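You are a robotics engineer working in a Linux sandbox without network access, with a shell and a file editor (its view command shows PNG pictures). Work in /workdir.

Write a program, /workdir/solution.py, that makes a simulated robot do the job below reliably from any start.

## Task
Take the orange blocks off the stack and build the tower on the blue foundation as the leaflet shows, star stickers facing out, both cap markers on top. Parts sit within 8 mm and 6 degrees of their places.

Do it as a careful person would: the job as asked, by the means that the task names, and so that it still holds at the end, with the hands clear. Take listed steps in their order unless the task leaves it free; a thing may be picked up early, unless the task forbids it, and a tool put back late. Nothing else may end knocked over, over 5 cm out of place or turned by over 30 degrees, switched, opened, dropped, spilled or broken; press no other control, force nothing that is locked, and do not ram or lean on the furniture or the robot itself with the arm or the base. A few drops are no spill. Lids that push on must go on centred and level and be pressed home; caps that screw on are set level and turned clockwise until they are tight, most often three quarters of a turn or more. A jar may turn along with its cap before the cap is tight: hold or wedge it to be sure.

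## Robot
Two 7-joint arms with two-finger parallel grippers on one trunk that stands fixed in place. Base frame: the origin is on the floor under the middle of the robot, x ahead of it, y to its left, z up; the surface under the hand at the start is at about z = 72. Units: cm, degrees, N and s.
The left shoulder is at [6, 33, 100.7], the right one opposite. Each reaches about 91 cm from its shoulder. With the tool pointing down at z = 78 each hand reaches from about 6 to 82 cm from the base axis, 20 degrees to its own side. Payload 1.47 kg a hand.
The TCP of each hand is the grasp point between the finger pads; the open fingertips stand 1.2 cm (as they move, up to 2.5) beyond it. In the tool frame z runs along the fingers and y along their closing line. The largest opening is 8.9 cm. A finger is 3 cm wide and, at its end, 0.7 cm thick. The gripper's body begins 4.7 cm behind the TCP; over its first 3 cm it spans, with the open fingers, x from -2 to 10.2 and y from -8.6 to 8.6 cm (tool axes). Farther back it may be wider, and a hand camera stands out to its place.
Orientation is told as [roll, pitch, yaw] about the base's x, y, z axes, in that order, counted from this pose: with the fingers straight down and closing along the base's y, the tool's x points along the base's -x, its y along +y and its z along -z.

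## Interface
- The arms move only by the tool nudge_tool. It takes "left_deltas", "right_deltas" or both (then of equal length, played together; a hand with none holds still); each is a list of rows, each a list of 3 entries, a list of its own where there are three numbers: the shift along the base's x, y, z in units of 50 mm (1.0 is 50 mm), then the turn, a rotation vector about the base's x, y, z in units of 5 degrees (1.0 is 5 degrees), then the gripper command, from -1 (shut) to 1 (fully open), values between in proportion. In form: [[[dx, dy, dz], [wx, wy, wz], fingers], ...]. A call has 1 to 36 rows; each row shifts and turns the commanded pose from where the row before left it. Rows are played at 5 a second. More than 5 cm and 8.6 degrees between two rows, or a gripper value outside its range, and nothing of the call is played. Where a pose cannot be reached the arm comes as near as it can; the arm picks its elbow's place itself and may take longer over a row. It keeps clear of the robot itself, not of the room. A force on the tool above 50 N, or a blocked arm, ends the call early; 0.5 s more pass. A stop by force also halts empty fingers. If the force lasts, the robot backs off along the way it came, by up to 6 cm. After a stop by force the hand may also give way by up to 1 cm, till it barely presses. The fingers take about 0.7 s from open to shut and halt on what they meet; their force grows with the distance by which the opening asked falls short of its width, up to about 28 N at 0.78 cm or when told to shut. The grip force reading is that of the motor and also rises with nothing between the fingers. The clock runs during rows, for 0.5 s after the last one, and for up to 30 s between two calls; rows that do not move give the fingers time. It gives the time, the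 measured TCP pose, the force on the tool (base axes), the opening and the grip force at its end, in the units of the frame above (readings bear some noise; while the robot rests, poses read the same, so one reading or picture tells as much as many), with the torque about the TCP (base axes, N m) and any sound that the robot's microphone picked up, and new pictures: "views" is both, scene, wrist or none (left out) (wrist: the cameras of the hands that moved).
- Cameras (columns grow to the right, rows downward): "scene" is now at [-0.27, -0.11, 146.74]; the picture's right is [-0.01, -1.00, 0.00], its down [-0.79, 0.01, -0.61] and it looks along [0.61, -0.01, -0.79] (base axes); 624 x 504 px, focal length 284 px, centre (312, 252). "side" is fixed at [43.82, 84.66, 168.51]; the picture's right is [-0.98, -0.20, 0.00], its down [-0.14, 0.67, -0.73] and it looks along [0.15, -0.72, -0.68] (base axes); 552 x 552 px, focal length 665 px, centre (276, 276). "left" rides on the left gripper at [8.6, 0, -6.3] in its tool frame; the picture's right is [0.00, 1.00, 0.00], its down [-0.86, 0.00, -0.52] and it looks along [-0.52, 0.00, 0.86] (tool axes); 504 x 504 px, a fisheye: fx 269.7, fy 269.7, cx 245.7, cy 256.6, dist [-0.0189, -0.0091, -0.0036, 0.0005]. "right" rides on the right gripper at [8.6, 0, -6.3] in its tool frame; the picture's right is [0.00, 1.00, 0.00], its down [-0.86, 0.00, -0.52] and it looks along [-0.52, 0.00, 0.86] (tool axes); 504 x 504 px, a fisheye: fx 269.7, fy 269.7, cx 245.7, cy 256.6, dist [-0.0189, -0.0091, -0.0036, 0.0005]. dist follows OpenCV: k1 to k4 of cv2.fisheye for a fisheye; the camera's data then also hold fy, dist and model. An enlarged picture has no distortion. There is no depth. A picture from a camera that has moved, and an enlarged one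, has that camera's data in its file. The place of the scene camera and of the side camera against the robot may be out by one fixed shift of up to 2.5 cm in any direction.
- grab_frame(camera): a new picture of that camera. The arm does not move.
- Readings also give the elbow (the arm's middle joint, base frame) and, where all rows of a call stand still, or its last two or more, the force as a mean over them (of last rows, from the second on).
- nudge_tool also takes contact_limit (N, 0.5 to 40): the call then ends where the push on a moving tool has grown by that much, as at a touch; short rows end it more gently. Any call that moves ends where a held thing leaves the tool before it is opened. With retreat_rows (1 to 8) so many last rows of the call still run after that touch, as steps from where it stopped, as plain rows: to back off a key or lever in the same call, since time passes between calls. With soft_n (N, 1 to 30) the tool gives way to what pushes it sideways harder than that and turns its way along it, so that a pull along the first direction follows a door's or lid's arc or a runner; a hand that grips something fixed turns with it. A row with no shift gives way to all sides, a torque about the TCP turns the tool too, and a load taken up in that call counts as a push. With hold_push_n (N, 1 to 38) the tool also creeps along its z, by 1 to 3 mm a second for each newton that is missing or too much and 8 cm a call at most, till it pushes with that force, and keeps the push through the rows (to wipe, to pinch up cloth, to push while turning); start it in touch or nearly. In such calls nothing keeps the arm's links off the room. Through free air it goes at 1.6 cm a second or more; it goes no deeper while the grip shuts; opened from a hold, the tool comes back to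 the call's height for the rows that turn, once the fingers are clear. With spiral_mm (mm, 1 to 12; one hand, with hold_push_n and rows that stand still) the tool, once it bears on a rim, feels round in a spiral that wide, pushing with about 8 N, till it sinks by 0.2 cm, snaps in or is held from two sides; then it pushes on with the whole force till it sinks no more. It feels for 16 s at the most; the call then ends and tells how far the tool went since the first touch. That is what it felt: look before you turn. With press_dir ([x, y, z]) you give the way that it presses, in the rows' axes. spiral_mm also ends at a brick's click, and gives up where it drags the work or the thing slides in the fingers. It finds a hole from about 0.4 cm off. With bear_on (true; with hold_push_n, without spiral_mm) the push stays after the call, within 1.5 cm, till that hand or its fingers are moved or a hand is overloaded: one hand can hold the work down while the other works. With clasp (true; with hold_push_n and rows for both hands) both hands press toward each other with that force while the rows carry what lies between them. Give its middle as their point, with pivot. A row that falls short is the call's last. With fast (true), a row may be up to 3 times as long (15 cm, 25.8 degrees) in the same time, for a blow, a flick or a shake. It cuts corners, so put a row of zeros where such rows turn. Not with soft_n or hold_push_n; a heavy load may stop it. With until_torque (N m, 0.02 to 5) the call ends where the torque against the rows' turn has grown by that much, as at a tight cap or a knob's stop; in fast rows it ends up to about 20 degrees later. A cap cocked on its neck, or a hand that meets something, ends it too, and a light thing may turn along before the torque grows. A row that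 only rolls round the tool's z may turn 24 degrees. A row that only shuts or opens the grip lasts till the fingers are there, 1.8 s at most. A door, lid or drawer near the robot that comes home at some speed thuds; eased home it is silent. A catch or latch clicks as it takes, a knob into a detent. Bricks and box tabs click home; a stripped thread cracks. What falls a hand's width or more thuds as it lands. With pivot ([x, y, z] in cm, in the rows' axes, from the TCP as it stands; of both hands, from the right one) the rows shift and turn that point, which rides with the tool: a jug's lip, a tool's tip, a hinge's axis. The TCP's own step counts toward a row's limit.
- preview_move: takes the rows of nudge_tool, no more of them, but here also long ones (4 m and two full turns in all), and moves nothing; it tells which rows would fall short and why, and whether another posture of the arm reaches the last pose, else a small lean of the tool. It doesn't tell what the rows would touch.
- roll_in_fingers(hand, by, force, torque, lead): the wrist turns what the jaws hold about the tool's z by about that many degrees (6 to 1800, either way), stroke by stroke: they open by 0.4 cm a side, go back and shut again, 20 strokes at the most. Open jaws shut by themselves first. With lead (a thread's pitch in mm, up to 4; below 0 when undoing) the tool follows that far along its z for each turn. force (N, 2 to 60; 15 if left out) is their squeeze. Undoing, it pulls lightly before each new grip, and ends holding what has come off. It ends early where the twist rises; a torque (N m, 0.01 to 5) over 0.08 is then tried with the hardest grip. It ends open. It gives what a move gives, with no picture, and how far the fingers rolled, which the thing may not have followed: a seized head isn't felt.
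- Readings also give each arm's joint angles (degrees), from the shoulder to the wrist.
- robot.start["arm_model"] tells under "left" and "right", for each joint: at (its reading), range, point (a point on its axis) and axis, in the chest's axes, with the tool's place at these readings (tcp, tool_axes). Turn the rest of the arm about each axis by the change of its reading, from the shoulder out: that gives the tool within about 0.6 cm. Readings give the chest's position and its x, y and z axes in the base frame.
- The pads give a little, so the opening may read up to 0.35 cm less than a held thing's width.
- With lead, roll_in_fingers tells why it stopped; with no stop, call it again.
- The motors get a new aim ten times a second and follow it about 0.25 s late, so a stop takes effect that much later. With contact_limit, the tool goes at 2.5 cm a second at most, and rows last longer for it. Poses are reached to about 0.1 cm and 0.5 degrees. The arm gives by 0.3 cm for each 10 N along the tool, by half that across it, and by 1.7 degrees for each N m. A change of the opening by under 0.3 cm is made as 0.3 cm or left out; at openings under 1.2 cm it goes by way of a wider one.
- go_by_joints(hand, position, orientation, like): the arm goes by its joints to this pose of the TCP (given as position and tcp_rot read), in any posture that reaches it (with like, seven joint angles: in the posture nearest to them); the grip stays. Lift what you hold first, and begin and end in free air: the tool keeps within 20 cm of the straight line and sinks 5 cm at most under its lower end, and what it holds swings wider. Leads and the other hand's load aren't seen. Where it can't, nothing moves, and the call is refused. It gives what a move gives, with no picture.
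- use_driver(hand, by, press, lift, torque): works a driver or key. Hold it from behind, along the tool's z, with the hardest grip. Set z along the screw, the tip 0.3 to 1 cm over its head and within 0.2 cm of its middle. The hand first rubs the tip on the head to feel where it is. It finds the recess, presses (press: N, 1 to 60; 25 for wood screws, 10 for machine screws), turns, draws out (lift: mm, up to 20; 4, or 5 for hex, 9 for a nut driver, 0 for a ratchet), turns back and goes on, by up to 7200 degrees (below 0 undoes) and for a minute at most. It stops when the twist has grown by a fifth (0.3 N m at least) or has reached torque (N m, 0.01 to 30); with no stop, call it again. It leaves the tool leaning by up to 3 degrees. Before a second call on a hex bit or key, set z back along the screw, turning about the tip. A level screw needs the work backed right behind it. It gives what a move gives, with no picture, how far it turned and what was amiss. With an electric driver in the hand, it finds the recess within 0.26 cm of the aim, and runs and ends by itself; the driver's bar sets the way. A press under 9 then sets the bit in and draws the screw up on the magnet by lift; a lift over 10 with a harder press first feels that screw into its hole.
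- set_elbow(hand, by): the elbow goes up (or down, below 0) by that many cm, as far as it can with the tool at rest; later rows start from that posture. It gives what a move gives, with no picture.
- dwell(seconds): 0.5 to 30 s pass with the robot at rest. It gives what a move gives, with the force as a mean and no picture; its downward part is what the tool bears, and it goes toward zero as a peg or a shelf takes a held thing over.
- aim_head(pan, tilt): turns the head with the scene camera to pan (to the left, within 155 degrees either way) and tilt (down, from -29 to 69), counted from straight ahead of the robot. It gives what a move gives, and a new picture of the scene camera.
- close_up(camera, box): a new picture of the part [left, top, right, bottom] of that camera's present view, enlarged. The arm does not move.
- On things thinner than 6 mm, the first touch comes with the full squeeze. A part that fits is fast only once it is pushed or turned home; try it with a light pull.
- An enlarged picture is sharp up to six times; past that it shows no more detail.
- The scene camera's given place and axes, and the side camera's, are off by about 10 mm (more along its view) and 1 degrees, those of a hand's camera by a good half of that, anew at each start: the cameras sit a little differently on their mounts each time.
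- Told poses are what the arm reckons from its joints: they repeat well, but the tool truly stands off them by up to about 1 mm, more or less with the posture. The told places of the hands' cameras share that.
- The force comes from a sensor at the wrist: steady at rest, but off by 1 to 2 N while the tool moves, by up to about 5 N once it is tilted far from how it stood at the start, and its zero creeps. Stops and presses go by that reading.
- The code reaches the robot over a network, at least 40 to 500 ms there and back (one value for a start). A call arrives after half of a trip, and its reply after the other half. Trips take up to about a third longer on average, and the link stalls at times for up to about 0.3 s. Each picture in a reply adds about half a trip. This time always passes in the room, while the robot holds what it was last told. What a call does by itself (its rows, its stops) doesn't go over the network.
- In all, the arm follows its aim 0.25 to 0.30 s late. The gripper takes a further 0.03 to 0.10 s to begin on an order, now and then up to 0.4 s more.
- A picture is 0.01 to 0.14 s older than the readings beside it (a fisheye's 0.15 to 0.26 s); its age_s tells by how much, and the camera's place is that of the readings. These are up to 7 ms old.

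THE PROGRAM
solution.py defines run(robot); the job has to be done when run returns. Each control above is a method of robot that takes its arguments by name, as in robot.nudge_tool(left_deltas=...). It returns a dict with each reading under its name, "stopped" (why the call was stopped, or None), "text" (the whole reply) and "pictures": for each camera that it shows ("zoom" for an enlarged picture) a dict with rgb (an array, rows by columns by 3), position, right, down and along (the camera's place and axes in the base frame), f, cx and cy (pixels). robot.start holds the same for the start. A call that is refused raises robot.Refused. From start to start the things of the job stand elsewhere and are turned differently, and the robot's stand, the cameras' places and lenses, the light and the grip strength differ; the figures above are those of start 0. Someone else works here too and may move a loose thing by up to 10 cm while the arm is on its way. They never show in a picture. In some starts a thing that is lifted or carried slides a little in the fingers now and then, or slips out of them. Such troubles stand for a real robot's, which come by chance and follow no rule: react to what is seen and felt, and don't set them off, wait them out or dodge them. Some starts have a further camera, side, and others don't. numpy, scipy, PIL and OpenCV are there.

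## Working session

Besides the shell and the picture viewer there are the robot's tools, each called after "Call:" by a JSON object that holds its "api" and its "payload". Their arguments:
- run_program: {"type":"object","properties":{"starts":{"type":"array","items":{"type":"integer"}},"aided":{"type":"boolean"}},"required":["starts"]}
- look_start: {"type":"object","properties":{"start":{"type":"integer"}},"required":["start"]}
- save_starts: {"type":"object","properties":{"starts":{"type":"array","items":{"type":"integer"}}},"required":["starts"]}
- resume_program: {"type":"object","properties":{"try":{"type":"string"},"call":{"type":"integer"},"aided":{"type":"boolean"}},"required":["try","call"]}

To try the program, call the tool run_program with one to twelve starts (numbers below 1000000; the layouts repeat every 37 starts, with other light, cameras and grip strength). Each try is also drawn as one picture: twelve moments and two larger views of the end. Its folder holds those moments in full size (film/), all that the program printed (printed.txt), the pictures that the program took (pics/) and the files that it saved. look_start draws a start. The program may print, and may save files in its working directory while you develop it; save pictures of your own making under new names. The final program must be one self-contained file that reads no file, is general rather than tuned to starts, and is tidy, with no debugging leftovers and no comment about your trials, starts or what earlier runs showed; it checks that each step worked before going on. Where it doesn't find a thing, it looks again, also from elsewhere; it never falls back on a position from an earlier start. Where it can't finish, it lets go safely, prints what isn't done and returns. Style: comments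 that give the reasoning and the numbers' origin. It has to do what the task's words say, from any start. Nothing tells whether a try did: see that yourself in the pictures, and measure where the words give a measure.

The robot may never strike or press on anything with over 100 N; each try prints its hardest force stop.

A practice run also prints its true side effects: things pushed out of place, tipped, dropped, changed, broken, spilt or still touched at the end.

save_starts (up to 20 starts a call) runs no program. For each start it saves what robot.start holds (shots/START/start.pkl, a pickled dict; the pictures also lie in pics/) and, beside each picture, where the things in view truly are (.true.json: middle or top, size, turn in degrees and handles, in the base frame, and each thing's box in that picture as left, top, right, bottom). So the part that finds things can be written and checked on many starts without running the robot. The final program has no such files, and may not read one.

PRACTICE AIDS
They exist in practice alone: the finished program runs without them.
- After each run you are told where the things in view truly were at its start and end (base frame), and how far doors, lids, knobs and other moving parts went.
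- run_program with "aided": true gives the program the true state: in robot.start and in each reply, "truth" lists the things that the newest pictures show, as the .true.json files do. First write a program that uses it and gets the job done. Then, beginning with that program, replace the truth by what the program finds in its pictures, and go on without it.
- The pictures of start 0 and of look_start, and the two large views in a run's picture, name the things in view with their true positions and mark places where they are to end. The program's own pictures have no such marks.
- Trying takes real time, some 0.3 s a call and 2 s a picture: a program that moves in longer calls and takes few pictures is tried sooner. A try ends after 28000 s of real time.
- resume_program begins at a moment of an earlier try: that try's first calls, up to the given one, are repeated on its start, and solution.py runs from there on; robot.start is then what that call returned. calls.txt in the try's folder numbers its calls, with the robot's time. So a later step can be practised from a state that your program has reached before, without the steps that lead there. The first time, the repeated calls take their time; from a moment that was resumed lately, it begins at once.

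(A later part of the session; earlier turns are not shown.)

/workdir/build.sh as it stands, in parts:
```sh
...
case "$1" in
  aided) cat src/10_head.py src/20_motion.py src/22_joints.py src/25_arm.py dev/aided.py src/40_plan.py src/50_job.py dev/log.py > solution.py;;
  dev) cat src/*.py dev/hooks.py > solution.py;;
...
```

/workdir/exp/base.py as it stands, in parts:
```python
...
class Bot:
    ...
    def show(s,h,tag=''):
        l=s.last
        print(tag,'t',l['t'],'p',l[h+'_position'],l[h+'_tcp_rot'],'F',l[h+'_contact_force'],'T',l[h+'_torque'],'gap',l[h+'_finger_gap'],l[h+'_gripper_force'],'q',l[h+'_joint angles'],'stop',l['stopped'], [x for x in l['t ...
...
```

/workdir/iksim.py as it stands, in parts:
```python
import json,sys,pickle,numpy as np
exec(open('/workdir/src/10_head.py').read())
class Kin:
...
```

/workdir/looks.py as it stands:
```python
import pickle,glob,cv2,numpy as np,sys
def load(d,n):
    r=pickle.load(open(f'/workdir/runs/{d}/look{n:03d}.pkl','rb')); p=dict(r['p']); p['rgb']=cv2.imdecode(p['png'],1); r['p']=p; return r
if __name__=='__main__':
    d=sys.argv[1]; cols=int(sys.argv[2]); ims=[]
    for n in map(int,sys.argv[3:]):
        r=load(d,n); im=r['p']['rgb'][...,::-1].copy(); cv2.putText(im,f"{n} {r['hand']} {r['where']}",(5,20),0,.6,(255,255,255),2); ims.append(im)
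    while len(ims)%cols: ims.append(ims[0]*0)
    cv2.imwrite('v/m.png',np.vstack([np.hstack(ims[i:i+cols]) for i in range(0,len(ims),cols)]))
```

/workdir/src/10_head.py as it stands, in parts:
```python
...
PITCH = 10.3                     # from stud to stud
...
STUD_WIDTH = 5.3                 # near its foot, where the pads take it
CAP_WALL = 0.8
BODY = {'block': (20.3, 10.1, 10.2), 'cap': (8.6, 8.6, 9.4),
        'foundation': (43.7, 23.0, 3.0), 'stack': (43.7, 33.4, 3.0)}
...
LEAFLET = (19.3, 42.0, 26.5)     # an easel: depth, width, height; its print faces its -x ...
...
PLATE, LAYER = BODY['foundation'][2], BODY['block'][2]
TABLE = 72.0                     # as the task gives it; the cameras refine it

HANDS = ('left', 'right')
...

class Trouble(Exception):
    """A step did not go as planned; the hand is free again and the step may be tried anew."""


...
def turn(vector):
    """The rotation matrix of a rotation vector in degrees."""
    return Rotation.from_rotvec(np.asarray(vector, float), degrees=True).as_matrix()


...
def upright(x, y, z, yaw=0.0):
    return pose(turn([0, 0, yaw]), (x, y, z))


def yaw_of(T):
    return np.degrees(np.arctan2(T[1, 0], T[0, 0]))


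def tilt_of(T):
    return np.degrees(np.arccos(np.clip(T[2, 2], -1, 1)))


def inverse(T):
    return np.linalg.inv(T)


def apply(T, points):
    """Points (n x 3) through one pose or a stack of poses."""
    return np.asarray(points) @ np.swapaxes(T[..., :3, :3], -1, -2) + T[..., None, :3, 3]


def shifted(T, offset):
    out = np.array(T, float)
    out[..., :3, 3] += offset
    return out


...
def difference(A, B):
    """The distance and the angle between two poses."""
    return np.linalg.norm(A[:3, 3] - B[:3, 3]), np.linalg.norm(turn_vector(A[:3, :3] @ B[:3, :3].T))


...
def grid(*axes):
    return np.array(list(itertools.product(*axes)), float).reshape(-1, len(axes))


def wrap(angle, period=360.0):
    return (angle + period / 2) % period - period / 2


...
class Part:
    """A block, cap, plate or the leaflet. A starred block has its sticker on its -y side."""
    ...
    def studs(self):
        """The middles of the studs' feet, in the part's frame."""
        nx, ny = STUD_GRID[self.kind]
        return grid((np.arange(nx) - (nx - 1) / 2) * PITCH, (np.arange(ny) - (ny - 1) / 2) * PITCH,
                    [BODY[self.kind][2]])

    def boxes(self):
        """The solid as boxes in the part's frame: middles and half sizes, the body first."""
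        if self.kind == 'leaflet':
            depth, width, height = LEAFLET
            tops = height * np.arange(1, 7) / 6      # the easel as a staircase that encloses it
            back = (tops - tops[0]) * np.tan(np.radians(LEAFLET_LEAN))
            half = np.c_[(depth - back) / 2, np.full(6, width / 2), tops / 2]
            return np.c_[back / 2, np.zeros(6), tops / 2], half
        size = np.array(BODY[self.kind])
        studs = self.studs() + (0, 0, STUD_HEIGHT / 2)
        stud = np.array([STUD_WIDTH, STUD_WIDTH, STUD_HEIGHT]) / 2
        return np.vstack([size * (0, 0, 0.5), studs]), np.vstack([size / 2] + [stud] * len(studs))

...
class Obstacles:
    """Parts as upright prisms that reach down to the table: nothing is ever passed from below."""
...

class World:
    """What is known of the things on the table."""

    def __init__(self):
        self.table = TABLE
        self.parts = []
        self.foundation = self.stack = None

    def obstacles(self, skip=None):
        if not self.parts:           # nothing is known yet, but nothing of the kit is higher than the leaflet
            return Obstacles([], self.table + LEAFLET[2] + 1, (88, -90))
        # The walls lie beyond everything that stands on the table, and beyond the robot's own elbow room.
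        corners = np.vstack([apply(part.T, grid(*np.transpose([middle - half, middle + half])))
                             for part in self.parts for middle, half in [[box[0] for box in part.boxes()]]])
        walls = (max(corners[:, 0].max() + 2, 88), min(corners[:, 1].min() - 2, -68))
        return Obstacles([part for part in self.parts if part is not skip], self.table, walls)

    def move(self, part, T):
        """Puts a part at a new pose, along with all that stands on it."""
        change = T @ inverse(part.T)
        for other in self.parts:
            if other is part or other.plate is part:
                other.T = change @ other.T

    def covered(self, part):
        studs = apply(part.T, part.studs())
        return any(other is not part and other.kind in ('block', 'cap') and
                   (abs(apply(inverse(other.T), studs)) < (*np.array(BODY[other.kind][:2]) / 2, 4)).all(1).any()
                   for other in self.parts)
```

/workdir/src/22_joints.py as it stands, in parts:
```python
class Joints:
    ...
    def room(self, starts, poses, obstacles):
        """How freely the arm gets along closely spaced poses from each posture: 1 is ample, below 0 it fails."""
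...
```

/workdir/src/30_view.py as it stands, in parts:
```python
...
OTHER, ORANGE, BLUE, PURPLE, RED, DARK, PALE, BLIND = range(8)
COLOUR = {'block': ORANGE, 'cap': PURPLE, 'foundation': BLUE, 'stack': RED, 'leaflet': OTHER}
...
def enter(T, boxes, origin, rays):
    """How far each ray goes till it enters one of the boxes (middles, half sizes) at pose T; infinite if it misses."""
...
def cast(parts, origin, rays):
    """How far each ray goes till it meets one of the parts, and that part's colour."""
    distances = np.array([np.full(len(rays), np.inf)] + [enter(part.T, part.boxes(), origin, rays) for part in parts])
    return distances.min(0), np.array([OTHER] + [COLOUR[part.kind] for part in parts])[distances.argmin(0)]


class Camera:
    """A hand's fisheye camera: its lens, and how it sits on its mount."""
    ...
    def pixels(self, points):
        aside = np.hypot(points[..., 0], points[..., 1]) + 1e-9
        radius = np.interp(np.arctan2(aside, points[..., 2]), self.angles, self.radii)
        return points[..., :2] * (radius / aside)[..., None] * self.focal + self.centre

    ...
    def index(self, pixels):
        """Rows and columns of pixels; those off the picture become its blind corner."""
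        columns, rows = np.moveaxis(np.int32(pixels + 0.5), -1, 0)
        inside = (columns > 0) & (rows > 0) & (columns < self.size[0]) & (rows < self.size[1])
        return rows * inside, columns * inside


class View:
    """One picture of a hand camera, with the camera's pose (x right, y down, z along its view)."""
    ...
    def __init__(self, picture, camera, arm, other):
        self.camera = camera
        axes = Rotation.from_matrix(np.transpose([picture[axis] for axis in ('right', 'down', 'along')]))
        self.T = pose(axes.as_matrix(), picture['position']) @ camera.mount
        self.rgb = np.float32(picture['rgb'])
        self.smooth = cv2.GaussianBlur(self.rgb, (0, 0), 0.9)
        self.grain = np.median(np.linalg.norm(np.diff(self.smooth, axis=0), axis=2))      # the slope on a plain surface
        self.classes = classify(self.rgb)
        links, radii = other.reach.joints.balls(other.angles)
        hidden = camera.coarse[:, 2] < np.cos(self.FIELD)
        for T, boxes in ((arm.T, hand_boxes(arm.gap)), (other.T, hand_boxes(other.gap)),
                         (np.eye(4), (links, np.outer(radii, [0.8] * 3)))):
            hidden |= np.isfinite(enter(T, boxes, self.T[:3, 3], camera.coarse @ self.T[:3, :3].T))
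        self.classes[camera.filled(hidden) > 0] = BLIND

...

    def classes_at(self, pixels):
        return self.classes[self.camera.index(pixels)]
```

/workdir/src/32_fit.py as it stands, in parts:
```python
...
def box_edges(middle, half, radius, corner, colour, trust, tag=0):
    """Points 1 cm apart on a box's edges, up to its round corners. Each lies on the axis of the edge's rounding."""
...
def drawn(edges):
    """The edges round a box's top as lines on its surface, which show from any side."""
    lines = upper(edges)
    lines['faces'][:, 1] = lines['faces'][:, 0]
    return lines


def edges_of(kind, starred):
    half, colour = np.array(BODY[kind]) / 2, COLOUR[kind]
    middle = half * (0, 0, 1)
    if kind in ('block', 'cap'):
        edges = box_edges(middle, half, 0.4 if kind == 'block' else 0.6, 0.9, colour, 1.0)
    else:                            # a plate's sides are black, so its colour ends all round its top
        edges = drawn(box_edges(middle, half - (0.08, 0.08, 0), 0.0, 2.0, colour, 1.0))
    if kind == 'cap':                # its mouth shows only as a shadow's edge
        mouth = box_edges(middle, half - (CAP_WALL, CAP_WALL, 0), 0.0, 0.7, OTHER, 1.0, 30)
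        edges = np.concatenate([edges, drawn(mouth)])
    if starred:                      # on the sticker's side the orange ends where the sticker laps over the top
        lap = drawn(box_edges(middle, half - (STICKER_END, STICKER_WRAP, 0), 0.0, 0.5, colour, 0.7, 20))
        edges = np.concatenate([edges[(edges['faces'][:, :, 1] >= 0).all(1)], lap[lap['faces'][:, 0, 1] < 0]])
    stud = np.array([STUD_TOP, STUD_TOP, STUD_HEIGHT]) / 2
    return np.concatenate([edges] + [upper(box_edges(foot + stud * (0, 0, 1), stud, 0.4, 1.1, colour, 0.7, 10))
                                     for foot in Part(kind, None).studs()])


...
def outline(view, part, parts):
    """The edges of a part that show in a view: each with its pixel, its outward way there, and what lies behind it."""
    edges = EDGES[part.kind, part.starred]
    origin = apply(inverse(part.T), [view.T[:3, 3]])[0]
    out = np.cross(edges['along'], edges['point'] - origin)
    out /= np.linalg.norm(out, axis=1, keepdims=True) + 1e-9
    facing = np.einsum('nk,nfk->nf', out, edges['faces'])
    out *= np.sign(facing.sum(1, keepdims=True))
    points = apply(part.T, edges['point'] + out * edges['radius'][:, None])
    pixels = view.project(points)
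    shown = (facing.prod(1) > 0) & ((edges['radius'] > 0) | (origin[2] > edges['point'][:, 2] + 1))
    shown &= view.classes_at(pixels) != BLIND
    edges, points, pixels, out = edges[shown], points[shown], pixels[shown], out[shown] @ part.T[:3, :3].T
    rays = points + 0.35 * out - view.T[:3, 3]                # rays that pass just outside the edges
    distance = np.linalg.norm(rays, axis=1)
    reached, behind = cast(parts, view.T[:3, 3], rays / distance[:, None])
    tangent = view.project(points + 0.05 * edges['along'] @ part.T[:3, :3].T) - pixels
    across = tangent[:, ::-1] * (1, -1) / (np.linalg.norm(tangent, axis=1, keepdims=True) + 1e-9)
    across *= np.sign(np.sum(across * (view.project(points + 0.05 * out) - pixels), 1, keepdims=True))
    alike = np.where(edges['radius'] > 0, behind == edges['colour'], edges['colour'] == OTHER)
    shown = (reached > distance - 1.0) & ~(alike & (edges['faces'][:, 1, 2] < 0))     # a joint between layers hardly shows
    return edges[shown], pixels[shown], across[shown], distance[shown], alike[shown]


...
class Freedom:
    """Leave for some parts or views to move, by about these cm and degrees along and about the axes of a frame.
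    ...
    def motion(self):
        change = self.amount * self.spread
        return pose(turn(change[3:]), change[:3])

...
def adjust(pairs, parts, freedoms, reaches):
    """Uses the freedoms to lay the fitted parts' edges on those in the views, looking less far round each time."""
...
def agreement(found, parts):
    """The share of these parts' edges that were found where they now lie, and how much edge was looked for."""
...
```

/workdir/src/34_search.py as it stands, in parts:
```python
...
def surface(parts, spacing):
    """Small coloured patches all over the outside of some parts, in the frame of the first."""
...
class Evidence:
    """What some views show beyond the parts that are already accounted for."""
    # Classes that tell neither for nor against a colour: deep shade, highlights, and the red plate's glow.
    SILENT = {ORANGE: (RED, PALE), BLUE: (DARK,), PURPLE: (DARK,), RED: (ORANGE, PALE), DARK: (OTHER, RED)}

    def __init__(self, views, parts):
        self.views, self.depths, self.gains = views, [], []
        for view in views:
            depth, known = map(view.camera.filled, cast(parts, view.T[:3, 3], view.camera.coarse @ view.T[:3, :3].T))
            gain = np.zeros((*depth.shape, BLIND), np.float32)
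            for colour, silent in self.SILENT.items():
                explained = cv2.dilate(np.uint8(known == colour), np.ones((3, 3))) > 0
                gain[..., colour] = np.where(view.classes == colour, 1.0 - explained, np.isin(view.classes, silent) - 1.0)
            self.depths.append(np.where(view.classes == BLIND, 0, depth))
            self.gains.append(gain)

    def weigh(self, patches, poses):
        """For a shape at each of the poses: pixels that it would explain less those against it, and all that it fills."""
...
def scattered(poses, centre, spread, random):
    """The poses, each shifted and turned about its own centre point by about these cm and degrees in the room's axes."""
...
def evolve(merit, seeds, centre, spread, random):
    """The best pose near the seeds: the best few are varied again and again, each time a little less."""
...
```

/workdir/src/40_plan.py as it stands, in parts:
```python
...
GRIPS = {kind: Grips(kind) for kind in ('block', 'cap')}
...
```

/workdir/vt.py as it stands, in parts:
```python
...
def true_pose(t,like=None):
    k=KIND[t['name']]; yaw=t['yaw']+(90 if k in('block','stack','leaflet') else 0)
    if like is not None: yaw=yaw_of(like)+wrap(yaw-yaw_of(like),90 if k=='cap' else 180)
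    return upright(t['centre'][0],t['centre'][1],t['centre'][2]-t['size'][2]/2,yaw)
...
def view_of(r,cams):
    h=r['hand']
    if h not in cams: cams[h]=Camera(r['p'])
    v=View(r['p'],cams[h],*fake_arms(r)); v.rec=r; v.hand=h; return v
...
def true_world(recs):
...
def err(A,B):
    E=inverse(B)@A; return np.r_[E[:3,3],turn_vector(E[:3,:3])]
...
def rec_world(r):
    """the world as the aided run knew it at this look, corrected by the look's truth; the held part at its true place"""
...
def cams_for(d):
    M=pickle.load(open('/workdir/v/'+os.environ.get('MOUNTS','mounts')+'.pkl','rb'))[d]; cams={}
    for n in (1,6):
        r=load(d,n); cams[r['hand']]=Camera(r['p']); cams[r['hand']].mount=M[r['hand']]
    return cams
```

View /workdir/v/m.png

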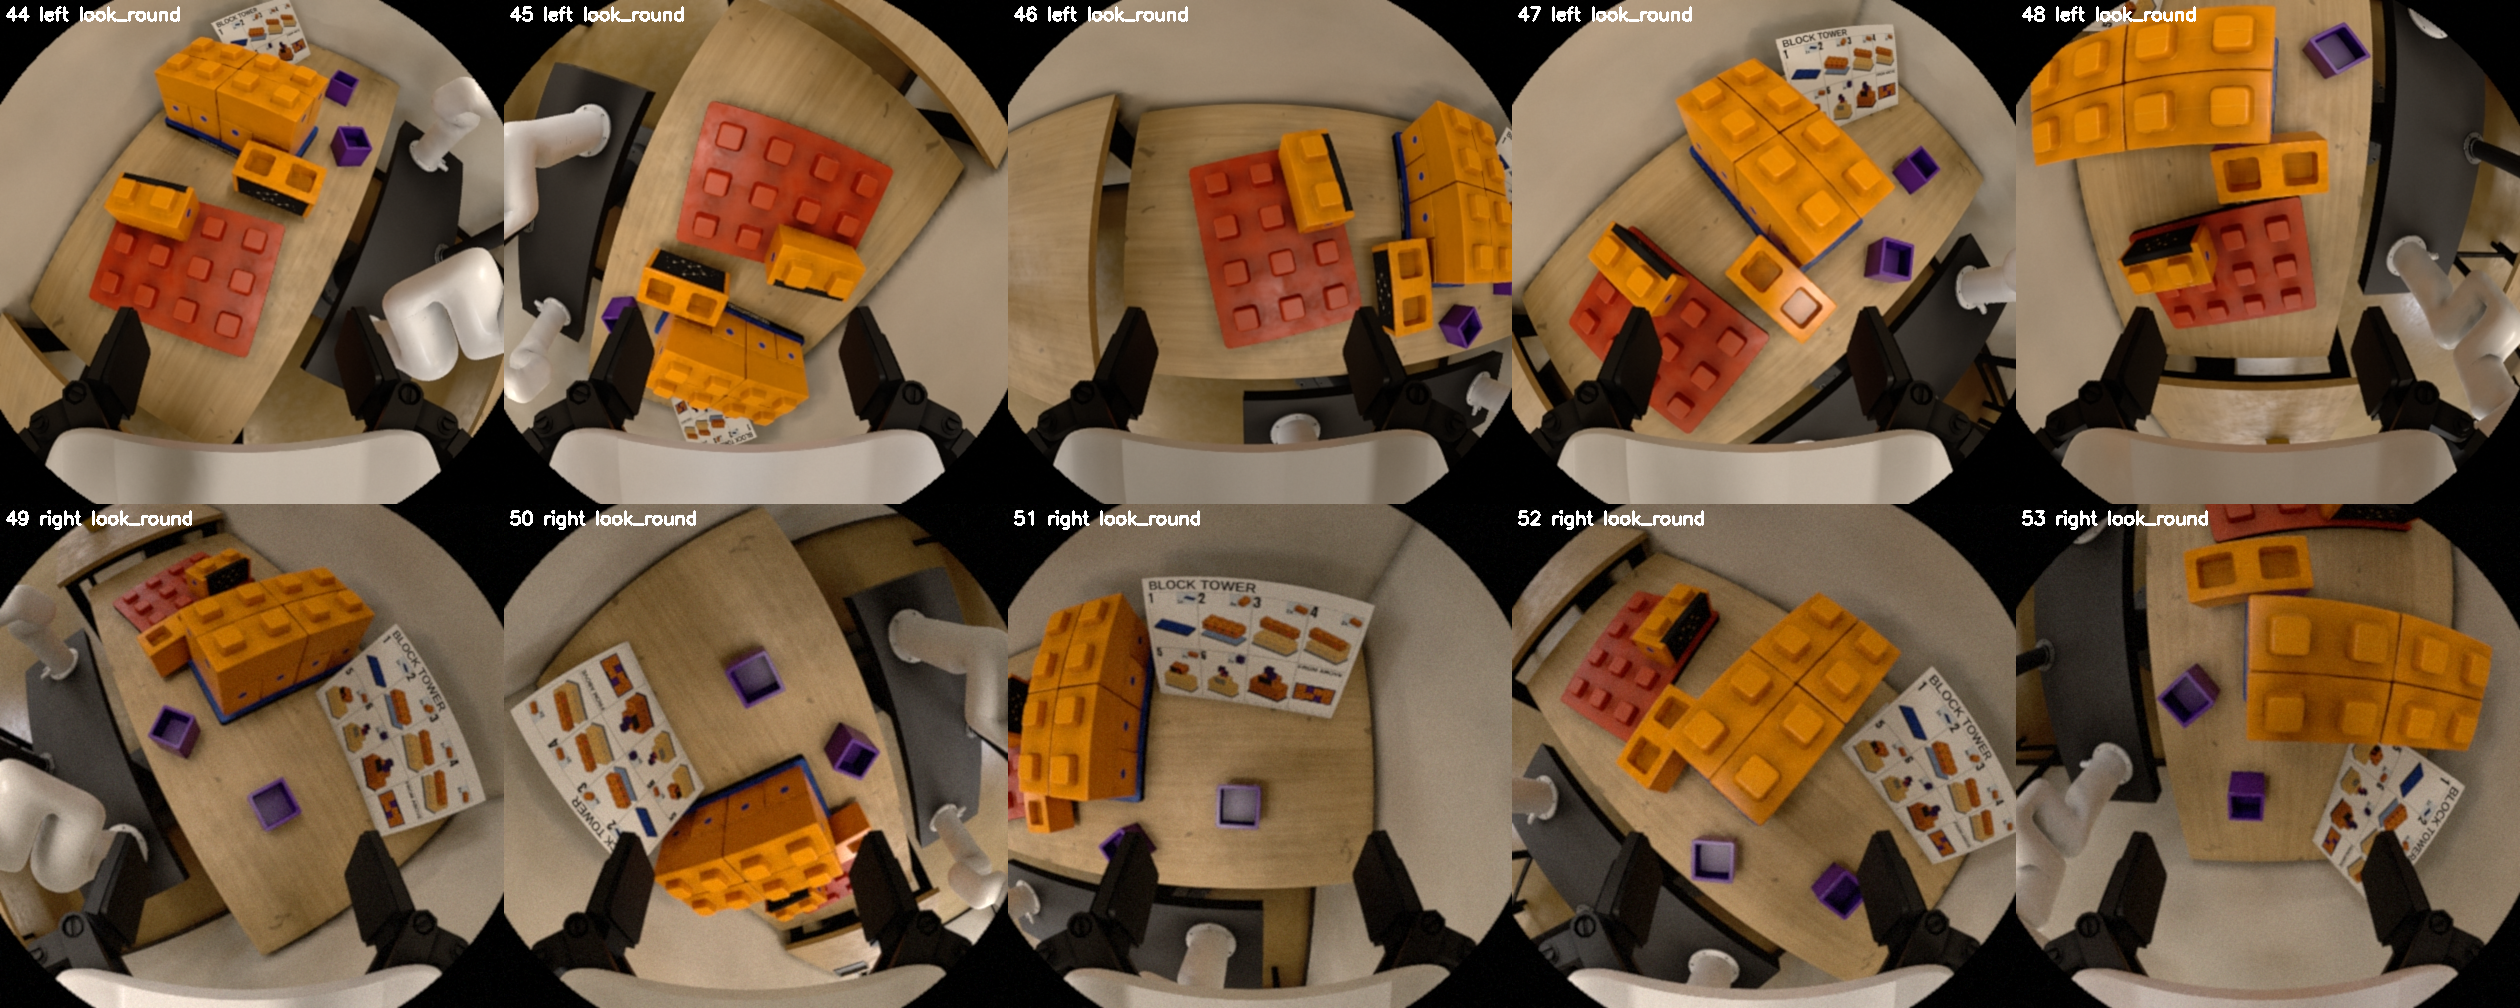

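```bash
cd /workdir && python3 - <<'EOF'
import re
def sub(f,a,b,n=1):
    s=open(f).read(); assert s.count(a)>=1,(f,a); open(f,'w').write(s.replace(a,b) if n==0 else s.replace(a,b,n))
# cast gives the number of the part
sub('src/30_view.py','''    """How far each ray goes till it meets one of the parts, and that part's colour."""
    distances = np.array([np.full(len(rays), np.inf)] + [enter(part.T, part.boxes(), origin, rays) for part in parts])
    return distances.min(0), np.array([OTHER] + [COLOUR[part.kind] for part in parts])[distances.argmin(0)]
''','''    """How far each ray goes till it meets one of the parts, with that part's colour and number (-1 for none)."""
    distances = np.array([np.full(len(rays), np.inf)] + [enter(part.T, part.boxes(), origin, rays) for part in parts])
    first = distances.argmin(0)
    return distances.min(0), np.array([OTHER] + [COLOUR[part.kind] for part in parts])[first], first - 1
''')
sub('src/30_view.py','''    def classes_at(self, pixels):
        return self.classes[self.camera.index(pixels)]
''','''    def classes_at(self, pixels):
        return self.classes[self.camera.index(pixels)]

    def render(self, parts):
        """Maps of the distance, colour and number of the part that each pixel should show."""
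        return map(self.camera.filled, cast(parts, self.T[:3, 3], self.camera.coarse @ self.T[:3, :3].T))
''')
sub('src/32_fit.py','reached, behind = cast(','reached, behind, _ = cast(')
sub('src/34_search.py','depth, known = map(view.camera.filled, cast(parts, view.T[:3, 3], view.camera.coarse @ view.T[:3, :3].T))','depth, known, _ = view.render(parts)')
# sockets as lines on the underside
sub('src/32_fit.py','''    if starred:    ''','''    if kind in ('block', 'cap'):     # so do the sockets, once a part has fallen over
        socket = np.array([SOCKET, SOCKET, 0]) / 2
        feet = Part(kind, None).studs() * (1, 1, 0) if kind == 'block' else np.zeros((1, 3))
        edges = np.concatenate([edges] + [drawn(box_edges(foot, socket, 0.0, 1.0, OTHER, 1.0, 40)) for foot in feet])
    if starred:    ''')
sub('src/32_fit.py','''edges = np.concatenate([edges[(edges['faces'][:, :, 1] >= 0).all(1)], lap''','''edges = np.concatenate([edges[(edges['faces'][:, :, 1] >= 0).all(1) | (edges['radius'] == 0)], lap''')
sub('src/32_fit.py','''    shown = (facing.prod(1) > 0) & ((edges['radius'] > 0) | (origin[2] > edges['point'][:, 2] + 1))
''','''    height = (origin[2] - edges['point'][:, 2]) * np.where(edges['point'][:, 2] > 0, 1, -1)     # over a line's face
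    shown = (facing.prod(1) > 0) & ((edges['radius'] > 0) | (height > 1))
''')
sub('src/10_head.py','''CAP_WALL = 0.8
''','''SOCKET = 6.0                     # the square holes in an underside
CAP_WALL = 0.8
''')
sub('src/10_head.py','''TABLE = 72.0                     # as the task gives it; the cameras refine it''','''TABLE = 72.0                     # its height, as the task gives it''')
EOF
grep -n "world.table\|self.table" src/*.py
```

```text
src/10_head.py:151:        self.table, self.walls = table, walls        # the walls' x ahead and y to the right
src/10_head.py:167:        need = self.table + radii - points[..., 2]
src/10_head.py:182:        self.table = TABLE
src/10_head.py:188:            return Obstacles([], self.table + LEAFLET[2] + 1, (88, -90))
src/10_head.py:193:        return Obstacles([part for part in self.parts if part is not skip], self.table, walls)
src/40_plan.py:190:            T = upright(x, y, self.world.table)
src/40_plan.py:272:                                   for k, spot in enumerate(self.table_spots(cap)))
```

```bash
cd /workdir && python3 - <<'EOF'
def sub(f,a,b,n=1):
    s=open(f).read(); assert s.count(a)>=1,(f,a); open(f,'w').write(s.replace(a,b) if n==0 else s.replace(a,b,n))
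sub('src/30_view.py','''with that part's colour and number (-1 for none)."""''','''and that part's colour."""''')
sub('src/30_view.py','''    first = distances.argmin(0)
    return distances.min(0), np.array([OTHER] + [COLOUR[part.kind] for part in parts])[first], first - 1
''','''    return distances.min(0), np.array([OTHER] + [COLOUR[part.kind] for part in parts])[distances.argmin(0)]
''')
sub('src/30_view.py','''Maps of the distance, colour and number of the part that each pixel should show.''','''Maps of the distance and the colour of the part that each pixel should show.''')
sub('src/32_fit.py','reached, behind, _ = cast(','reached, behind = cast(')
sub('src/34_search.py','depth, known, _ = view.render(parts)','depth, known = view.render(parts)')
sub('src/34_search.py','BLUE: (DARK,),','BLUE: (DARK, ORANGE),')
sub('src/32_fit.py','''        feet = Part(kind, None).studs() * (1, 1, 0) if kind == 'block' else np.zeros((1, 3))
        edges = np.concatenate([edges] + [drawn(box_edges(foot, socket, 0.0, 1.0, OTHER, 1.0, 40)) for foot in feet])
''','''        edges = np.concatenate([edges] + [drawn(box_edges(hole, socket, 0.0, 1.0, OTHER, 1.0, 40))
                                          for hole in Part(kind, None).sockets()])
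''')
sub('src/10_head.py','''    def boxes(self):
''','''    def sockets(self):
        return self.studs() * (1, 1, 0) if self.kind == 'block' else np.zeros((1, 3))

    def astray(self):
        """Whether it neither sits on studs nor stands upright on the table."""
        return self.plate is None and (tilt_of(self.T) > 0.1 or self.T[2, 3] > TABLE + 0.1)

    def boxes(self):
''')
s=open('src/10_head.py').read()
a=s.index('class World:')
s=s[:a]+'''class World:
    """What is known of the things on the table."""

    def __init__(self):
        self.parts = []
        self.foundation = self.stack = None

    def obstacles(self, skip=None):
        if not self.parts:           # nothing is known yet, but nothing of the kit is higher than the leaflet
            return Obstacles([], TABLE + LEAFLET[2] + 1, (88, -90))
        # The walls lie beyond everything that stands on the table, and beyond the robot's own elbow room.
        corners = np.vstack([apply(part.T, grid(*np.transpose([middle - half, middle + half])))
                             for part in self.parts for middle, half in [[box[0] for box in part.boxes()]]])
        walls = (max(corners[:, 0].max() + 2, 88), min(corners[:, 1].min() - 2, -68))
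        return Obstacles([part for part in self.parts if part is not skip], TABLE, walls)

    def group(self, base):
        """A thing, and all that stands on it."""
        return [base] + [part for part in self.parts if part.plate is base]

    def move(self, base, T):
        change = T @ inverse(base.T)
        for part in self.group(base):
            part.T = change @ part.T

    def covered(self, part):
        studs = apply(part.T, part.studs())
        return any(other is not part and other.kind in ('block', 'cap') and
                   (abs(apply(inverse(other.T), studs)) < (*np.array(BODY[other.kind][:2]) / 2, 4)).all(1).any()
                   for other in self.parts)

    def settle(self, part):
        """Works out from a part's measured pose whether it stands on the table or on studs, and levels it there."""
        (x, y, z), part.plate = part.T[:3, 3], None
        if tilt_of(part.T) < 4:
            layer = TABLE + PLATE + LAYER * round((z - TABLE - PLATE) / LAYER)
            for plate in (self.stack, self.foundation):
                gaps = apply(part.T, part.sockets())[:, None, :2] - apply(plate.T, plate.studs())[:, :2]
                if abs(z - layer) < 1 and np.linalg.norm(gaps, axis=2).min(1).max() < 1.2:
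                    part.T, part.plate = upright(x, y, layer, yaw_of(part.T)), plate
            if z < TABLE + 1:
                part.T = upright(x, y, TABLE, yaw_of(part.T))
'''
open('src/10_head.py','w').write(s)
sub('src/40_plan.py','self.world.table','TABLE')
EOF
cat > src/36_eyes.py <<'EOF'


# ---------------------------------------------------------------- keeping track of the things

# How far off a pose may be before a fit, in cm and degrees along and about the thing's axes.
FLAT = (1, 1, 0, 0, 0, 2)                        # a thing that stands on the table
LOOSE = (0.6, 0.6, 0.6, 4, 4, 4)                 # a part that lies anyhow
PLAY = (0.15, 0.15, 0.05, 0.2, 0.2, 0.5)         # a part on studs
GRIPPED = (0.25, 0.05, 0.25, 1, 3, 1)            # a part between the pads, in the tool's axes ...
SLID = (0, 0, 0.8, 0, 0, 0)                      # ... and as it slides down under its weight
MOUNT = (0.7, 0.7, 0.7, 0.5, 0.5, 0.5)           # a camera on its mount, as the task gives it
STANCE = (0.06,) * 6                             # an arm off its told pose
WIDE, NARROW = (2.0, 1.2, 0.7, 0.5), (1.5, 0.9, 0.55, 0.4)     # how far edges are looked for, round by round
SEARCHED = ((20, -90), (105, 90))                # x and y of all that the arms could reach, and some more


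def full_stack():
    """The stack as it comes: six blocks, the starred ones at its side, and four more on top."""
    plate = Part('stack', np.eye(4))
    return [plate] + [Part('block', upright(x * PITCH, y * PITCH, PLATE + layer * LAYER), y < 0, plate)
                      for layer in (0, 1) for x in (-1, 1) for y in (-1, 0, 1)[layer:]]


class Eyes:
    """Keeps the world in step with what the hand cameras show."""

    def __init__(self, robot, world, arms):
        self.robot, self.world, self.arms = robot, world, arms
        self.cameras = {}
        self.random = np.random.default_rng(0)

    def look(self, arm):
        picture = self.robot.grab_frame(camera=arm.hand)['pictures'][arm.hand]
        if arm.hand not in self.cameras:
            self.cameras[arm.hand] = Camera(picture)
        return View(picture, self.cameras[arm.hand], arm, self.arms[other_hand(arm.hand)])

    def evidence(self, views, group):
        return Evidence(views, [part for part in self.world.parts if part not in group])

    def anywhere(self, count, turns=180):
        """Random upright poses all over the table."""
        poses = np.tile(np.eye(4), (count, 1, 1))
        poses[:, :3, :3] = turn(np.outer(self.random.uniform(-turns, turns, count), (0, 0, 1)))
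        poses[:, :2, 3], poses[:, 2, 3] = self.random.uniform(*SEARCHED, (count, 2)), TABLE
        return poses

    def locate(self, views, group, seeds, bonus=0.0):
        """The upright pose near the seeds that suits a group's colours best, and the share of it that shows there."""
        evidence, patches = self.evidence(views, group), surface(group, 3 if group[0].kind == 'cap' else 5.2)
        T = evolve(lambda poses: np.dot((1, bonus), evidence.weigh(patches, poses)), seeds, np.zeros(3),
                   (3, 3, 0, 0, 0, 12), self.random)
        gain, filled = evidence.weigh(patches, T[None])
        return T, gain[0] / (filled[0] + 300)

    def fit(self, views, bases, reaches, extra=()):
        """Fits the edges of some things, of all that stands on them and of any load. Returns the edges found."""
        parts, freedoms = [], [*extra] + [Freedom([view], STANCE) for view in views]
        for group in map(self.world.group, bases):
            parts += group
            freedoms += [Freedom(group, LOOSE if group[0].astray() else FLAT, group[0].T)]
            freedoms += [Freedom([part], PLAY) for part in group[1:]]
        for arm in self.arms.values():
            if arm.load:
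                parts.append(arm.load)
                freedoms += [Freedom([arm.load], GRIPPED, arm.T), Freedom([arm.load], SLID, np.eye(4))]
        return adjust(list(itertools.product(views, parts)), self.world.parts, freedoms, reaches)

    def doubts(self, views, parts):
        """For each part, the share of its surface where the views show another colour."""
        evidence = Evidence(views, self.world.parts)
        gain, filled = np.hstack([evidence.weigh(surface([part], 1.5), part.T[None]) for part in parts])
        return -gain / (filled + 300)

    def discover(self, views):
        """Finds the kit, and by it how the cameras sit on their mounts. Returns the things that do not show."""
        world, missing = self.world, []
        world.parts = []
        for group in (full_stack(), [Part('foundation', np.eye(4))], [Part('cap', np.eye(4))], [Part('cap', np.eye(4))]):
            T, share = self.locate(views, group, self.anywhere(4000 if group[0].kind == 'cap' else 1500))
            world.parts += group
            world.move(group[0], T)
            missing += group[:1] if share < 0.25 else []
        bases = [part for part in world.parts if part.plate is None]
        world.stack, world.foundation = bases[:2]
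        if missing:
            return missing
        if world.foundation.T[1, 0] > 0:             # its x is to run to the robot's right, as in the leaflet
            world.move(world.foundation, world.foundation.T @ upright(0, 0, 0, 180))
        mounts = {camera: Freedom([view for view in views if view.camera is camera], MOUNT) for camera in self.cameras.values()}
        self.fit(views, bases, WIDE, mounts.values())
        for camera, freedom in mounts.items():
            camera.mount = camera.mount @ freedom.motion()
        # The leaflet faces the robot. Its print is small and blurred, so a miss on it counts for little.
        leaflet = Part('leaflet', np.eye(4))
        leaflet.T = self.locate(views, [leaflet], self.anywhere(30000, 40), 0.7)[0]
        world.parts.append(leaflet)
        return self.review(views)
EOF
python3 - <<'EOF'
def sub(f,a,b,n=1):
    s=open(f).read(); assert s.count(a)>=1,(f,a); open(f,'w').write(s.replace(a,b) if n==0 else s.replace(a,b,n))
sub('/workdir/src/10_head.py','''class Trouble(Exception):''','''def other_hand(hand):
    return HANDS[hand == HANDS[0]]


class Trouble(Exception):''')
EOF
cat >> vt.py <<'EOF'

class FakeEyes(Eyes):
    def __init__(s,w=None,cams=None):
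        Eyes.__init__(s,None,w or World(),{}); s.cameras=cams if cams is not None else {}
EOF
cat > t10.py <<'EOF'
from vt import *
LF=pickle.load(open('v/leaflets.pkl','rb'))
for d in sys.argv[1:]:
    d='015_start'+d
    recs=[load(d,n) for n in range(1,11)]; E=FakeEyes(); views=[view_of(r,E.cameras) for r in recs]; tw=true_world(recs); w=E.world
    E.review=lambda v:[]
    t=time.time(); miss=E.discover(views); t=time.time()-t
    o=[]
    for p in w.parts:
        if p.kind=='stack': continue
        k=int(d.split('start')[1])%37
        c=[q.T for q in tw.parts if q.kind==p.kind] if p.kind!='leaflet' else [true_pose(LF.get(k,LF[0]))]
        T=min(c,key=lambda T:difference(T,p.T)[0]); e=err(p.T,T); e[5]=wrap(e[5],dict(cap=90).get(p.kind,180)); o.append(e[[0,1,5]])
    o=np.array(o)
    B=[p for p in w.parts if p.kind!='leaflet']; f=E.fit(views,[p for p in B if p.plate is None],NARROW[2:])
    print(d,miss,'blk',abs(o[:10]).max(0),'fnd',o[10],'caps',o[11],o[12],'leaf',o[13],k in LF,'%.1fs'%t)
    print('   doubts',E.doubts(views,B),'\n   agree ',np.array([agreement(f,[p])[0] for p in B]))
EOF
python3 t10.py 37 38 41 42 49 50 51 52 55 62 68 71
```

```text
015_start37 [] blk [0.32 0.15 0.17] fnd [-0.15  0.18  0.1 ] caps [ 0.13  0.04 -0.27] [ 0.08 -0.02  0.83] leaf [ 0.18 -0.06 -0.96] True 7.8s
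   doubts [ 0.   -0.21  0.02  0.01 -0.24 -0.    0.    0.    0.02  0.    0.    0.01  0.16  0.14] 
   agree  [0.69 0.8  0.76 0.89 0.91 0.   0.95 0.74 0.78 0.91 0.84 0.91 0.72 0.74]
015_start38 [] blk [0.37 0.21 0.62] fnd [-0.05  0.23  0.57] caps [0.06 0.04 0.66] [ 0.12 -0.04  1.71] leaf [ 0.08  0.46 -0.12] True 7.4s
   doubts [ 0.03 -0.31  0.02  0.04 -0.26 -0.   -0.    0.02  0.02  0.02  0.02  0.    0.11  0.06] 
   agree  [0.72 0.8  0.81 0.86 0.82 0.   0.97 0.76 0.71 0.9  0.82 0.94 0.75 0.89]
015_start41 [] blk [0.13 0.13 0.68] fnd [-0.17  0.1   0.2 ] caps [-0.2  -0.06  0.14] [-0.14  0.01  0.2 ] leaf [ 0.01 -0.06  0.15] True 8.0s
   doubts [ 0.05 -0.18  0.03  0.05 -0.2  -0.    0.03  0.01  0.01  0.    0.01  0.    0.07  0.11] 
   agree  [0.66 0.89 0.82 0.92 0.95 1.   0.88 0.83 0.86 0.94 0.95 0.91 0.94 0.79]
015_start42 [] blk [0.1  0.17 0.78] fnd [-0.13  0.09  0.38] caps [-0.02  0.01 -0.74] [0.03 0.13 1.59] leaf [-0.05  0.04  0.47] True 7.8s
   doubts [ 0.03 -0.31  0.02  0.   -0.32 -0.   -0.    0.02  0.    0.    0.    0.    0.09  0.19] 
   agree  [0.71 0.87 0.76 0.89 0.91 0.33 0.   0.8  0.76 0.9  0.87 0.91 0.85 0.74]
015_start49 [] blk [0.18 0.26 0.67] fnd [-0.22  0.18 -0.11] caps [0.1  0.28 1.08] [0.13 0.09 0.01] leaf [-0.09  0.32 -0.53] True 8.1s
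   doubts [ 0.01 -0.22 -0.    0.01 -0.23 -0.    0.01  0.01  0.02  0.    0.01  0.02  0.14  0.29] 
   agree  [0.67 0.86 0.82 0.9  0.93 0.   0.97 0.7  0.76 0.9  0.82 0.9  0.73 0.59]
015_start50 [] blk [0.43 0.16 0.45] fnd [-0.06  0.11 -0.25] caps [-0.08  0.01 -1.6 ] [ 0.01 -0.04  0.02] leaf [ 0.19  0.   -0.11] True 7.9s
   doubts [ 0.   -0.19  0.03  0.02 -0.23 -0.    0.01  0.    0.01  0.01  0.02  0.03  0.09  0.07] 
   agree  [0.74 0.82 0.57 0.93 0.94 0.   0.95 0.73 0.8  0.93 0.84 0.92 0.85 0.88]
015_start51 [] blk [0.2  0.21 0.36] fnd [-0.19  0.05 -0.16] caps [-0.14 -0.14  0.44] [-0.17 -0.04  0.62] leaf [ -3.71   0.61 -15.23] False 7.7s
   doubts [ 0.01 -0.28 -0.    0.   -0.29 -0.   -0.    0.02  0.02  0.01  0.02  0.    0.07  0.29] 
   agree  [0.82 0.81 0.77 0.84 0.91 0.67 0.97 0.77 0.7  0.91 0.86 0.91 0.93 0.77]
015_start52 [] blk [0.31 0.2  0.4 ] fnd [-0.12 -0.06 -0.44] caps [-0.05 -0.11 -0.69] [ 0.02 -0.11  0.45] leaf [ 0.24  0.08 -0.67] True 7.8s
   doubts [ 0.04 -0.28  0.04  0.04 -0.32 -0.   -0.    0.01  0.01  0.    0.02  0.    0.08  0.38] 
   agree  [0.84 0.83 0.85 0.92 0.93 0.68 0.   0.71 0.7  0.93 0.8  0.93 0.82 0.67]
015_start55 [] blk [0.24 0.14 0.46] fnd [ 0.01 -0.15 -0.31] caps [-0.07 -0.06 -0.04] [-0.15 -0.18  1.  ] leaf [ 0.14 -0.62 -0.23] True 7.7s
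   doubts [ 0.   -0.24 -0.    0.   -0.25 -0.   -0.    0.02  0.01  0.01  0.02  0.    0.13  0.34] 
   agree  [0.66 0.76 0.62 0.83 0.9  0.   0.94 0.74 0.77 0.87 0.74 0.91 0.75 0.69]
015_start62 [] blk [0.19 0.19 0.17] fnd [-0.13 -0.14  0.33] caps [-0.07 -0.    1.85] [-0.17 -0.17 -0.05] leaf [-0.09 -0.24 -1.38] True 8.4s
   doubts [ 0.01 -0.25  0.02  0.01 -0.25 -0.    0.01  0.    0.    0.    0.01  0.    0.13  0.09] 
   agree  [0.69 0.88 0.86 0.91 0.92 0.   0.92 0.72 0.76 0.92 0.88 0.9  0.76 0.89]
015_start68 [] blk [0.2  0.12 0.69] fnd [-0.22  0.05 -0.37] caps [-0.1   0.04  0.9 ] [-0.08  0.06  0.33] leaf [ 0.18 -0.22 -0.68] True 8.4s
   doubts [ 0.01 -0.31  0.01  0.08 -0.29 -0.    0.    0.    0.02  0.    0.01  0.02  0.25  0.3 ] 
   agree  [0.71 0.81 0.61 0.88 0.86 1.   0.92 0.73 0.76 0.9  0.86 0.9  0.64 0.71]
015_start71 [] blk [0.32 0.26 0.38] fnd [-0.07 -0.02 -0.29] caps [0.06 0.1  1.07] [0.09 0.05 0.39] leaf [ 0.04 -0.15 -1.36] True 8.3s
   doubts [ 0.01 -0.19 -0.    0.01 -0.24 -0.    0.    0.    0.03  0.    0.    0.05  0.13  0.09] 
   agree  [0.63 0.82 0.63 0.96 0.93 0.   0.96 0.84 0.86 0.89 0.92 0.87 0.76 0.81]
```

```bash
cd /workdir && python3 - <<'EOF'
def sub(f,a,b,n=1):
    s=open(f).read(); assert s.count(a)>=1,(f,a); open(f,'w').write(s.replace(a,b) if n==0 else s.replace(a,b,n))
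sub('src/34_search.py','''                explained = cv2.dilate(np.uint8(known == colour), np.ones((3, 3))) > 0
''','''                # Much in the room is dark, so a dark pixel never speaks for a sticker.
                explained = (cv2.dilate(np.uint8(known == colour), np.ones((3, 3))) > 0) | (colour == DARK)
''')
sub('src/30_view.py','''        self.camera = camera
        axes''','''        self.camera = camera
        self.slack = 0.06            # the cm and degrees by which an arm may stand off its told pose
        axes''')
sub('src/36_eyes.py','''STANCE = (0.06,) * 6                             # an arm off its told pose
''','')
sub('src/36_eyes.py','Freedom([view], STANCE)','Freedom([view], [view.slack] * 6)')
sub('src/36_eyes.py','PLAY = (0.15, 0.15, 0.05, 0.2, 0.2, 0.5)     ','PLAY = (0.15, 0.15, 0, 0, 0, 0.5)            ')
s=open('src/36_eyes.py').read()
a=s.index('    def doubts('); b=s.index('    def discover(')
s=s[:a]+'''    def doubts(self, views, parts):
        """For each part, the pixels where the views show another colour than its own, and all its pixels."""
        evidence = Evidence(views, self.world.parts)
        gain, filled = np.hstack([evidence.weigh(surface([part], 1.5), part.T[None]) for part in parts])
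        return -gain, filled + 100

    def unseen(self, views, found, parts):
        """Those of the parts whose edges or colours are not where they should be. A cap's floor shines almost white."""
        return [part for part, against, filled in zip(parts, *self.doubts(views, parts))
                for share, hoped in [agreement(found, [part])]
                if (share < 0.3 and hoped > 15) or against > filled * (0.6 if part.kind == 'cap' else 0.2)]

    def choose(self, views, base, poses):
        """Fits a thing from each of these poses and keeps the best fit; the first pose is favoured."""
        things, group = self.world.parts + views, self.world.group(base)
        before, trials = [thing.T for thing in things], []
        for T in poses:
            self.world.move(base, T)
            found = self.fit(views, [base], NARROW)
            against, filled = self.doubts(views, group)
            merit = agreement(found, group)[0] - against.sum() / filled.sum() + (0 if trials else 0.1)
            trials.append((merit, found, [thing.T for thing in things]))
            for thing, old in zip(things, before):
                thing.T = old
        self.merits = [trial[0] for trial in trials]
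        _, found, after = max(trials, key=lambda trial: trial[0])
        for thing, new in zip(things, after):
            thing.T = new
        return found

    def follow(self, views, base):
        """Fits a thing where it was, or where someone has pushed it to."""
        seeds = scattered([base.T] * 1500, np.zeros(3), (6, 6, 0, 0, 0, 15), self.random)
        T = self.locate(views, self.world.group(base), seeds)[0]
        distance, angle = difference(base.T, T)
        return self.choose(views, base, [base.T, T] if distance > 1 or angle > 4 else [base.T])

    def confirm(self, views, part):
        """Refines a part's or a plate's pose from near by, and that of any load. Returns whether it shows there."""
        base = part.plate or part
        seats = {other: inverse(base.T) @ other.T for other in self.world.group(base) if other is not part}
        found = self.follow(views, base)
        for other, seat in seats.items():            # the others are seen too poorly from here to be corrected
            other.T = base.T @ seat
        self.last = found
        return not self.unseen(views, found, [part])

'''+s[b:]
open('src/36_eyes.py','w').write(s)
EOF
cat > t11.py <<'EOF'
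"""confirm() on recorded close looks: mode 0 = as is, >0 = belief shifted by that many cm"""
from vt import *
import collections
rnd=np.random.default_rng(1); S=collections.defaultdict(list); shift=float(sys.argv[1])
def cases(d):
    cams=cams_for(d); n=11; N=len(glob.glob(f'runs/{d}/look*.pkl'))
    while n<=N:
        r=load(d,n); n0=n; n+=1
        if r['where']=='look_round': continue
        views=[view_of(r,cams)]; hover=r['arms'][r['hand']]['load'] is not None
        if hover: views.append(view_of(load(d,n),cams)); views[1].slack=.3; n+=1
        nxt=load(d,n) if n<=N else None
        if nxt is None: break
        r['truth']=r['truth']+views[-1].rec['truth']; w=rec_world(r); part=w.parts[nxt['focus']]
        for p in w.parts:
            if p.kind in GRIPS and p.T[2,3]>74 and p is not getattr(w,'held',None): p.plate=min((w.stack,w.foundation),key=lambda q:difference(q.T,p.T)[0])
        E=FakeEyes(w,cams)
        if hover:
            a=r['arms'][r['hand']]; E.arms={r['hand']:types.SimpleNamespace(load=w.held,T=a['T'])}; w.held.T=a['T']@a['held']
        yield n0,('hover' if hover else r['where'])+' '+part.kind,E,views,part
if __name__=='__main__':
  for d in sys.argv[2:]:
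    for n0,what,E,views,part in cases('015_start'+d):
        w=E.world; base=part.plate or part; a=rnd.uniform(0,7); s=shift*rnd.uniform(.2,1)
        w.move(base,shifted(base.T@upright(0,0,0,rnd.normal()*shift),(s*np.cos(a),s*np.sin(a),0)))
        t=time.time(); ok=E.confirm(views,part); t=time.time()-t
        ag,fl=E.doubts(views,[part]); o=np.r_[(part.T-part.true)[:2,3],wrap(err(part.T,part.true)[5],90),agreement(E.last,[part]),ag/fl,t]
        S[what].append(o)
        if hasattr(w,'held') and w.held.known: S['held '+w.held.kind].append(np.r_[(w.held.T-w.held.true)[:3,3]-(part.T-part.true)[:3,3],agreement(E.last,[w.held]),0,0])
        if not ok or np.hypot(*o[:2])>.45 or (shift==0 and len(E.merits)>1 and E.merits[1]>E.merits[0]-.1): print(d,n0,what,'%.1f'%s,ok,o,np.array(E.merits),flush=True)
  for k in sorted(S):
    A=np.array(S[k]); print(k,len(A),'err med',np.median(A[:,:3],0),'sd',A[:,:3].std(0),'share',np.percentile(A[:,3],(0,10,50)),'hoped',A[:,4].min().round(),'doubt',np.percentile(A[:,5],(50,90,100)),'t %.1f'%A[:,6].mean())
EOF
export OMP_NUM_THREADS=1; (python3 t11.py 0 37 38 41 42 49 50 > v/a.txt 2>&1 &  python3 t11.py 10 51 52 55 62 68 71 > v/b.txt 2>&1; wait); cat v/a.txt v/b.txt
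```

```text
Traceback (most recent call last):
  File "/workdir/t11.py", line 26, in <module>
    t=time.time(); ok=E.confirm(views,part); t=time.time()-t
                      ~~~~~~~~~^^^^^^^^^^^^
  File "/workdir/src/36_eyes.py", line 109, in confirm
    found = self.follow(views, base)
  File "/workdir/src/36_eyes.py", line 100, in follow
    seeds = scattered([base.T] * 1500, np.zeros(3), (6, 6, 0, 0, 0, 15), self.random)
  File "/workdir/src/34_search.py", line 76, in scattered
    out, middle = np.array(poses), apply(poses, [centre])[:, 0]
                                   ~~~~~^^^^^^^^^^^^^^^^^
  File "/workdir/src/10_head.py", line 80, in apply
    return np.asarray(points) @ np.swapaxes(T[..., :3, :3], -1, -2) + T[..., None, :3, 3]
                                            ~^^^^^^^^^^^^^
TypeError: list indices must be integers or slices, not tuple
Traceback (most recent call last):
  File "/workdir/t11.py", line 26, in <module>
    t=time.time(); ok=E.confirm(views,part); t=time.time()-t
                      ~~~~~~~~~^^^^^^^^^^^^
  File "/workdir/src/36_eyes.py", line 109, in confirm
    found = self.follow(views, base)
  File "/workdir/src/36_eyes.py", line 100, in follow
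    seeds = scattered([base.T] * 1500, np.zeros(3), (6, 6, 0, 0, 0, 15), self.random)
  File "/workdir/src/34_search.py", line 76, in scattered
    out, middle = np.array(poses), apply(poses, [centre])[:, 0]
                                   ~~~~~^^^^^^^^^^^^^^^^^
  File "/workdir/src/10_head.py", line 80, in apply
    return np.asarray(points) @ np.swapaxes(T[..., :3, :3], -1, -2) + T[..., None, :3, 3]
                                            ~^^^^^^^^^^^^^
TypeError: list indices must be integers or slices, not tuple
```

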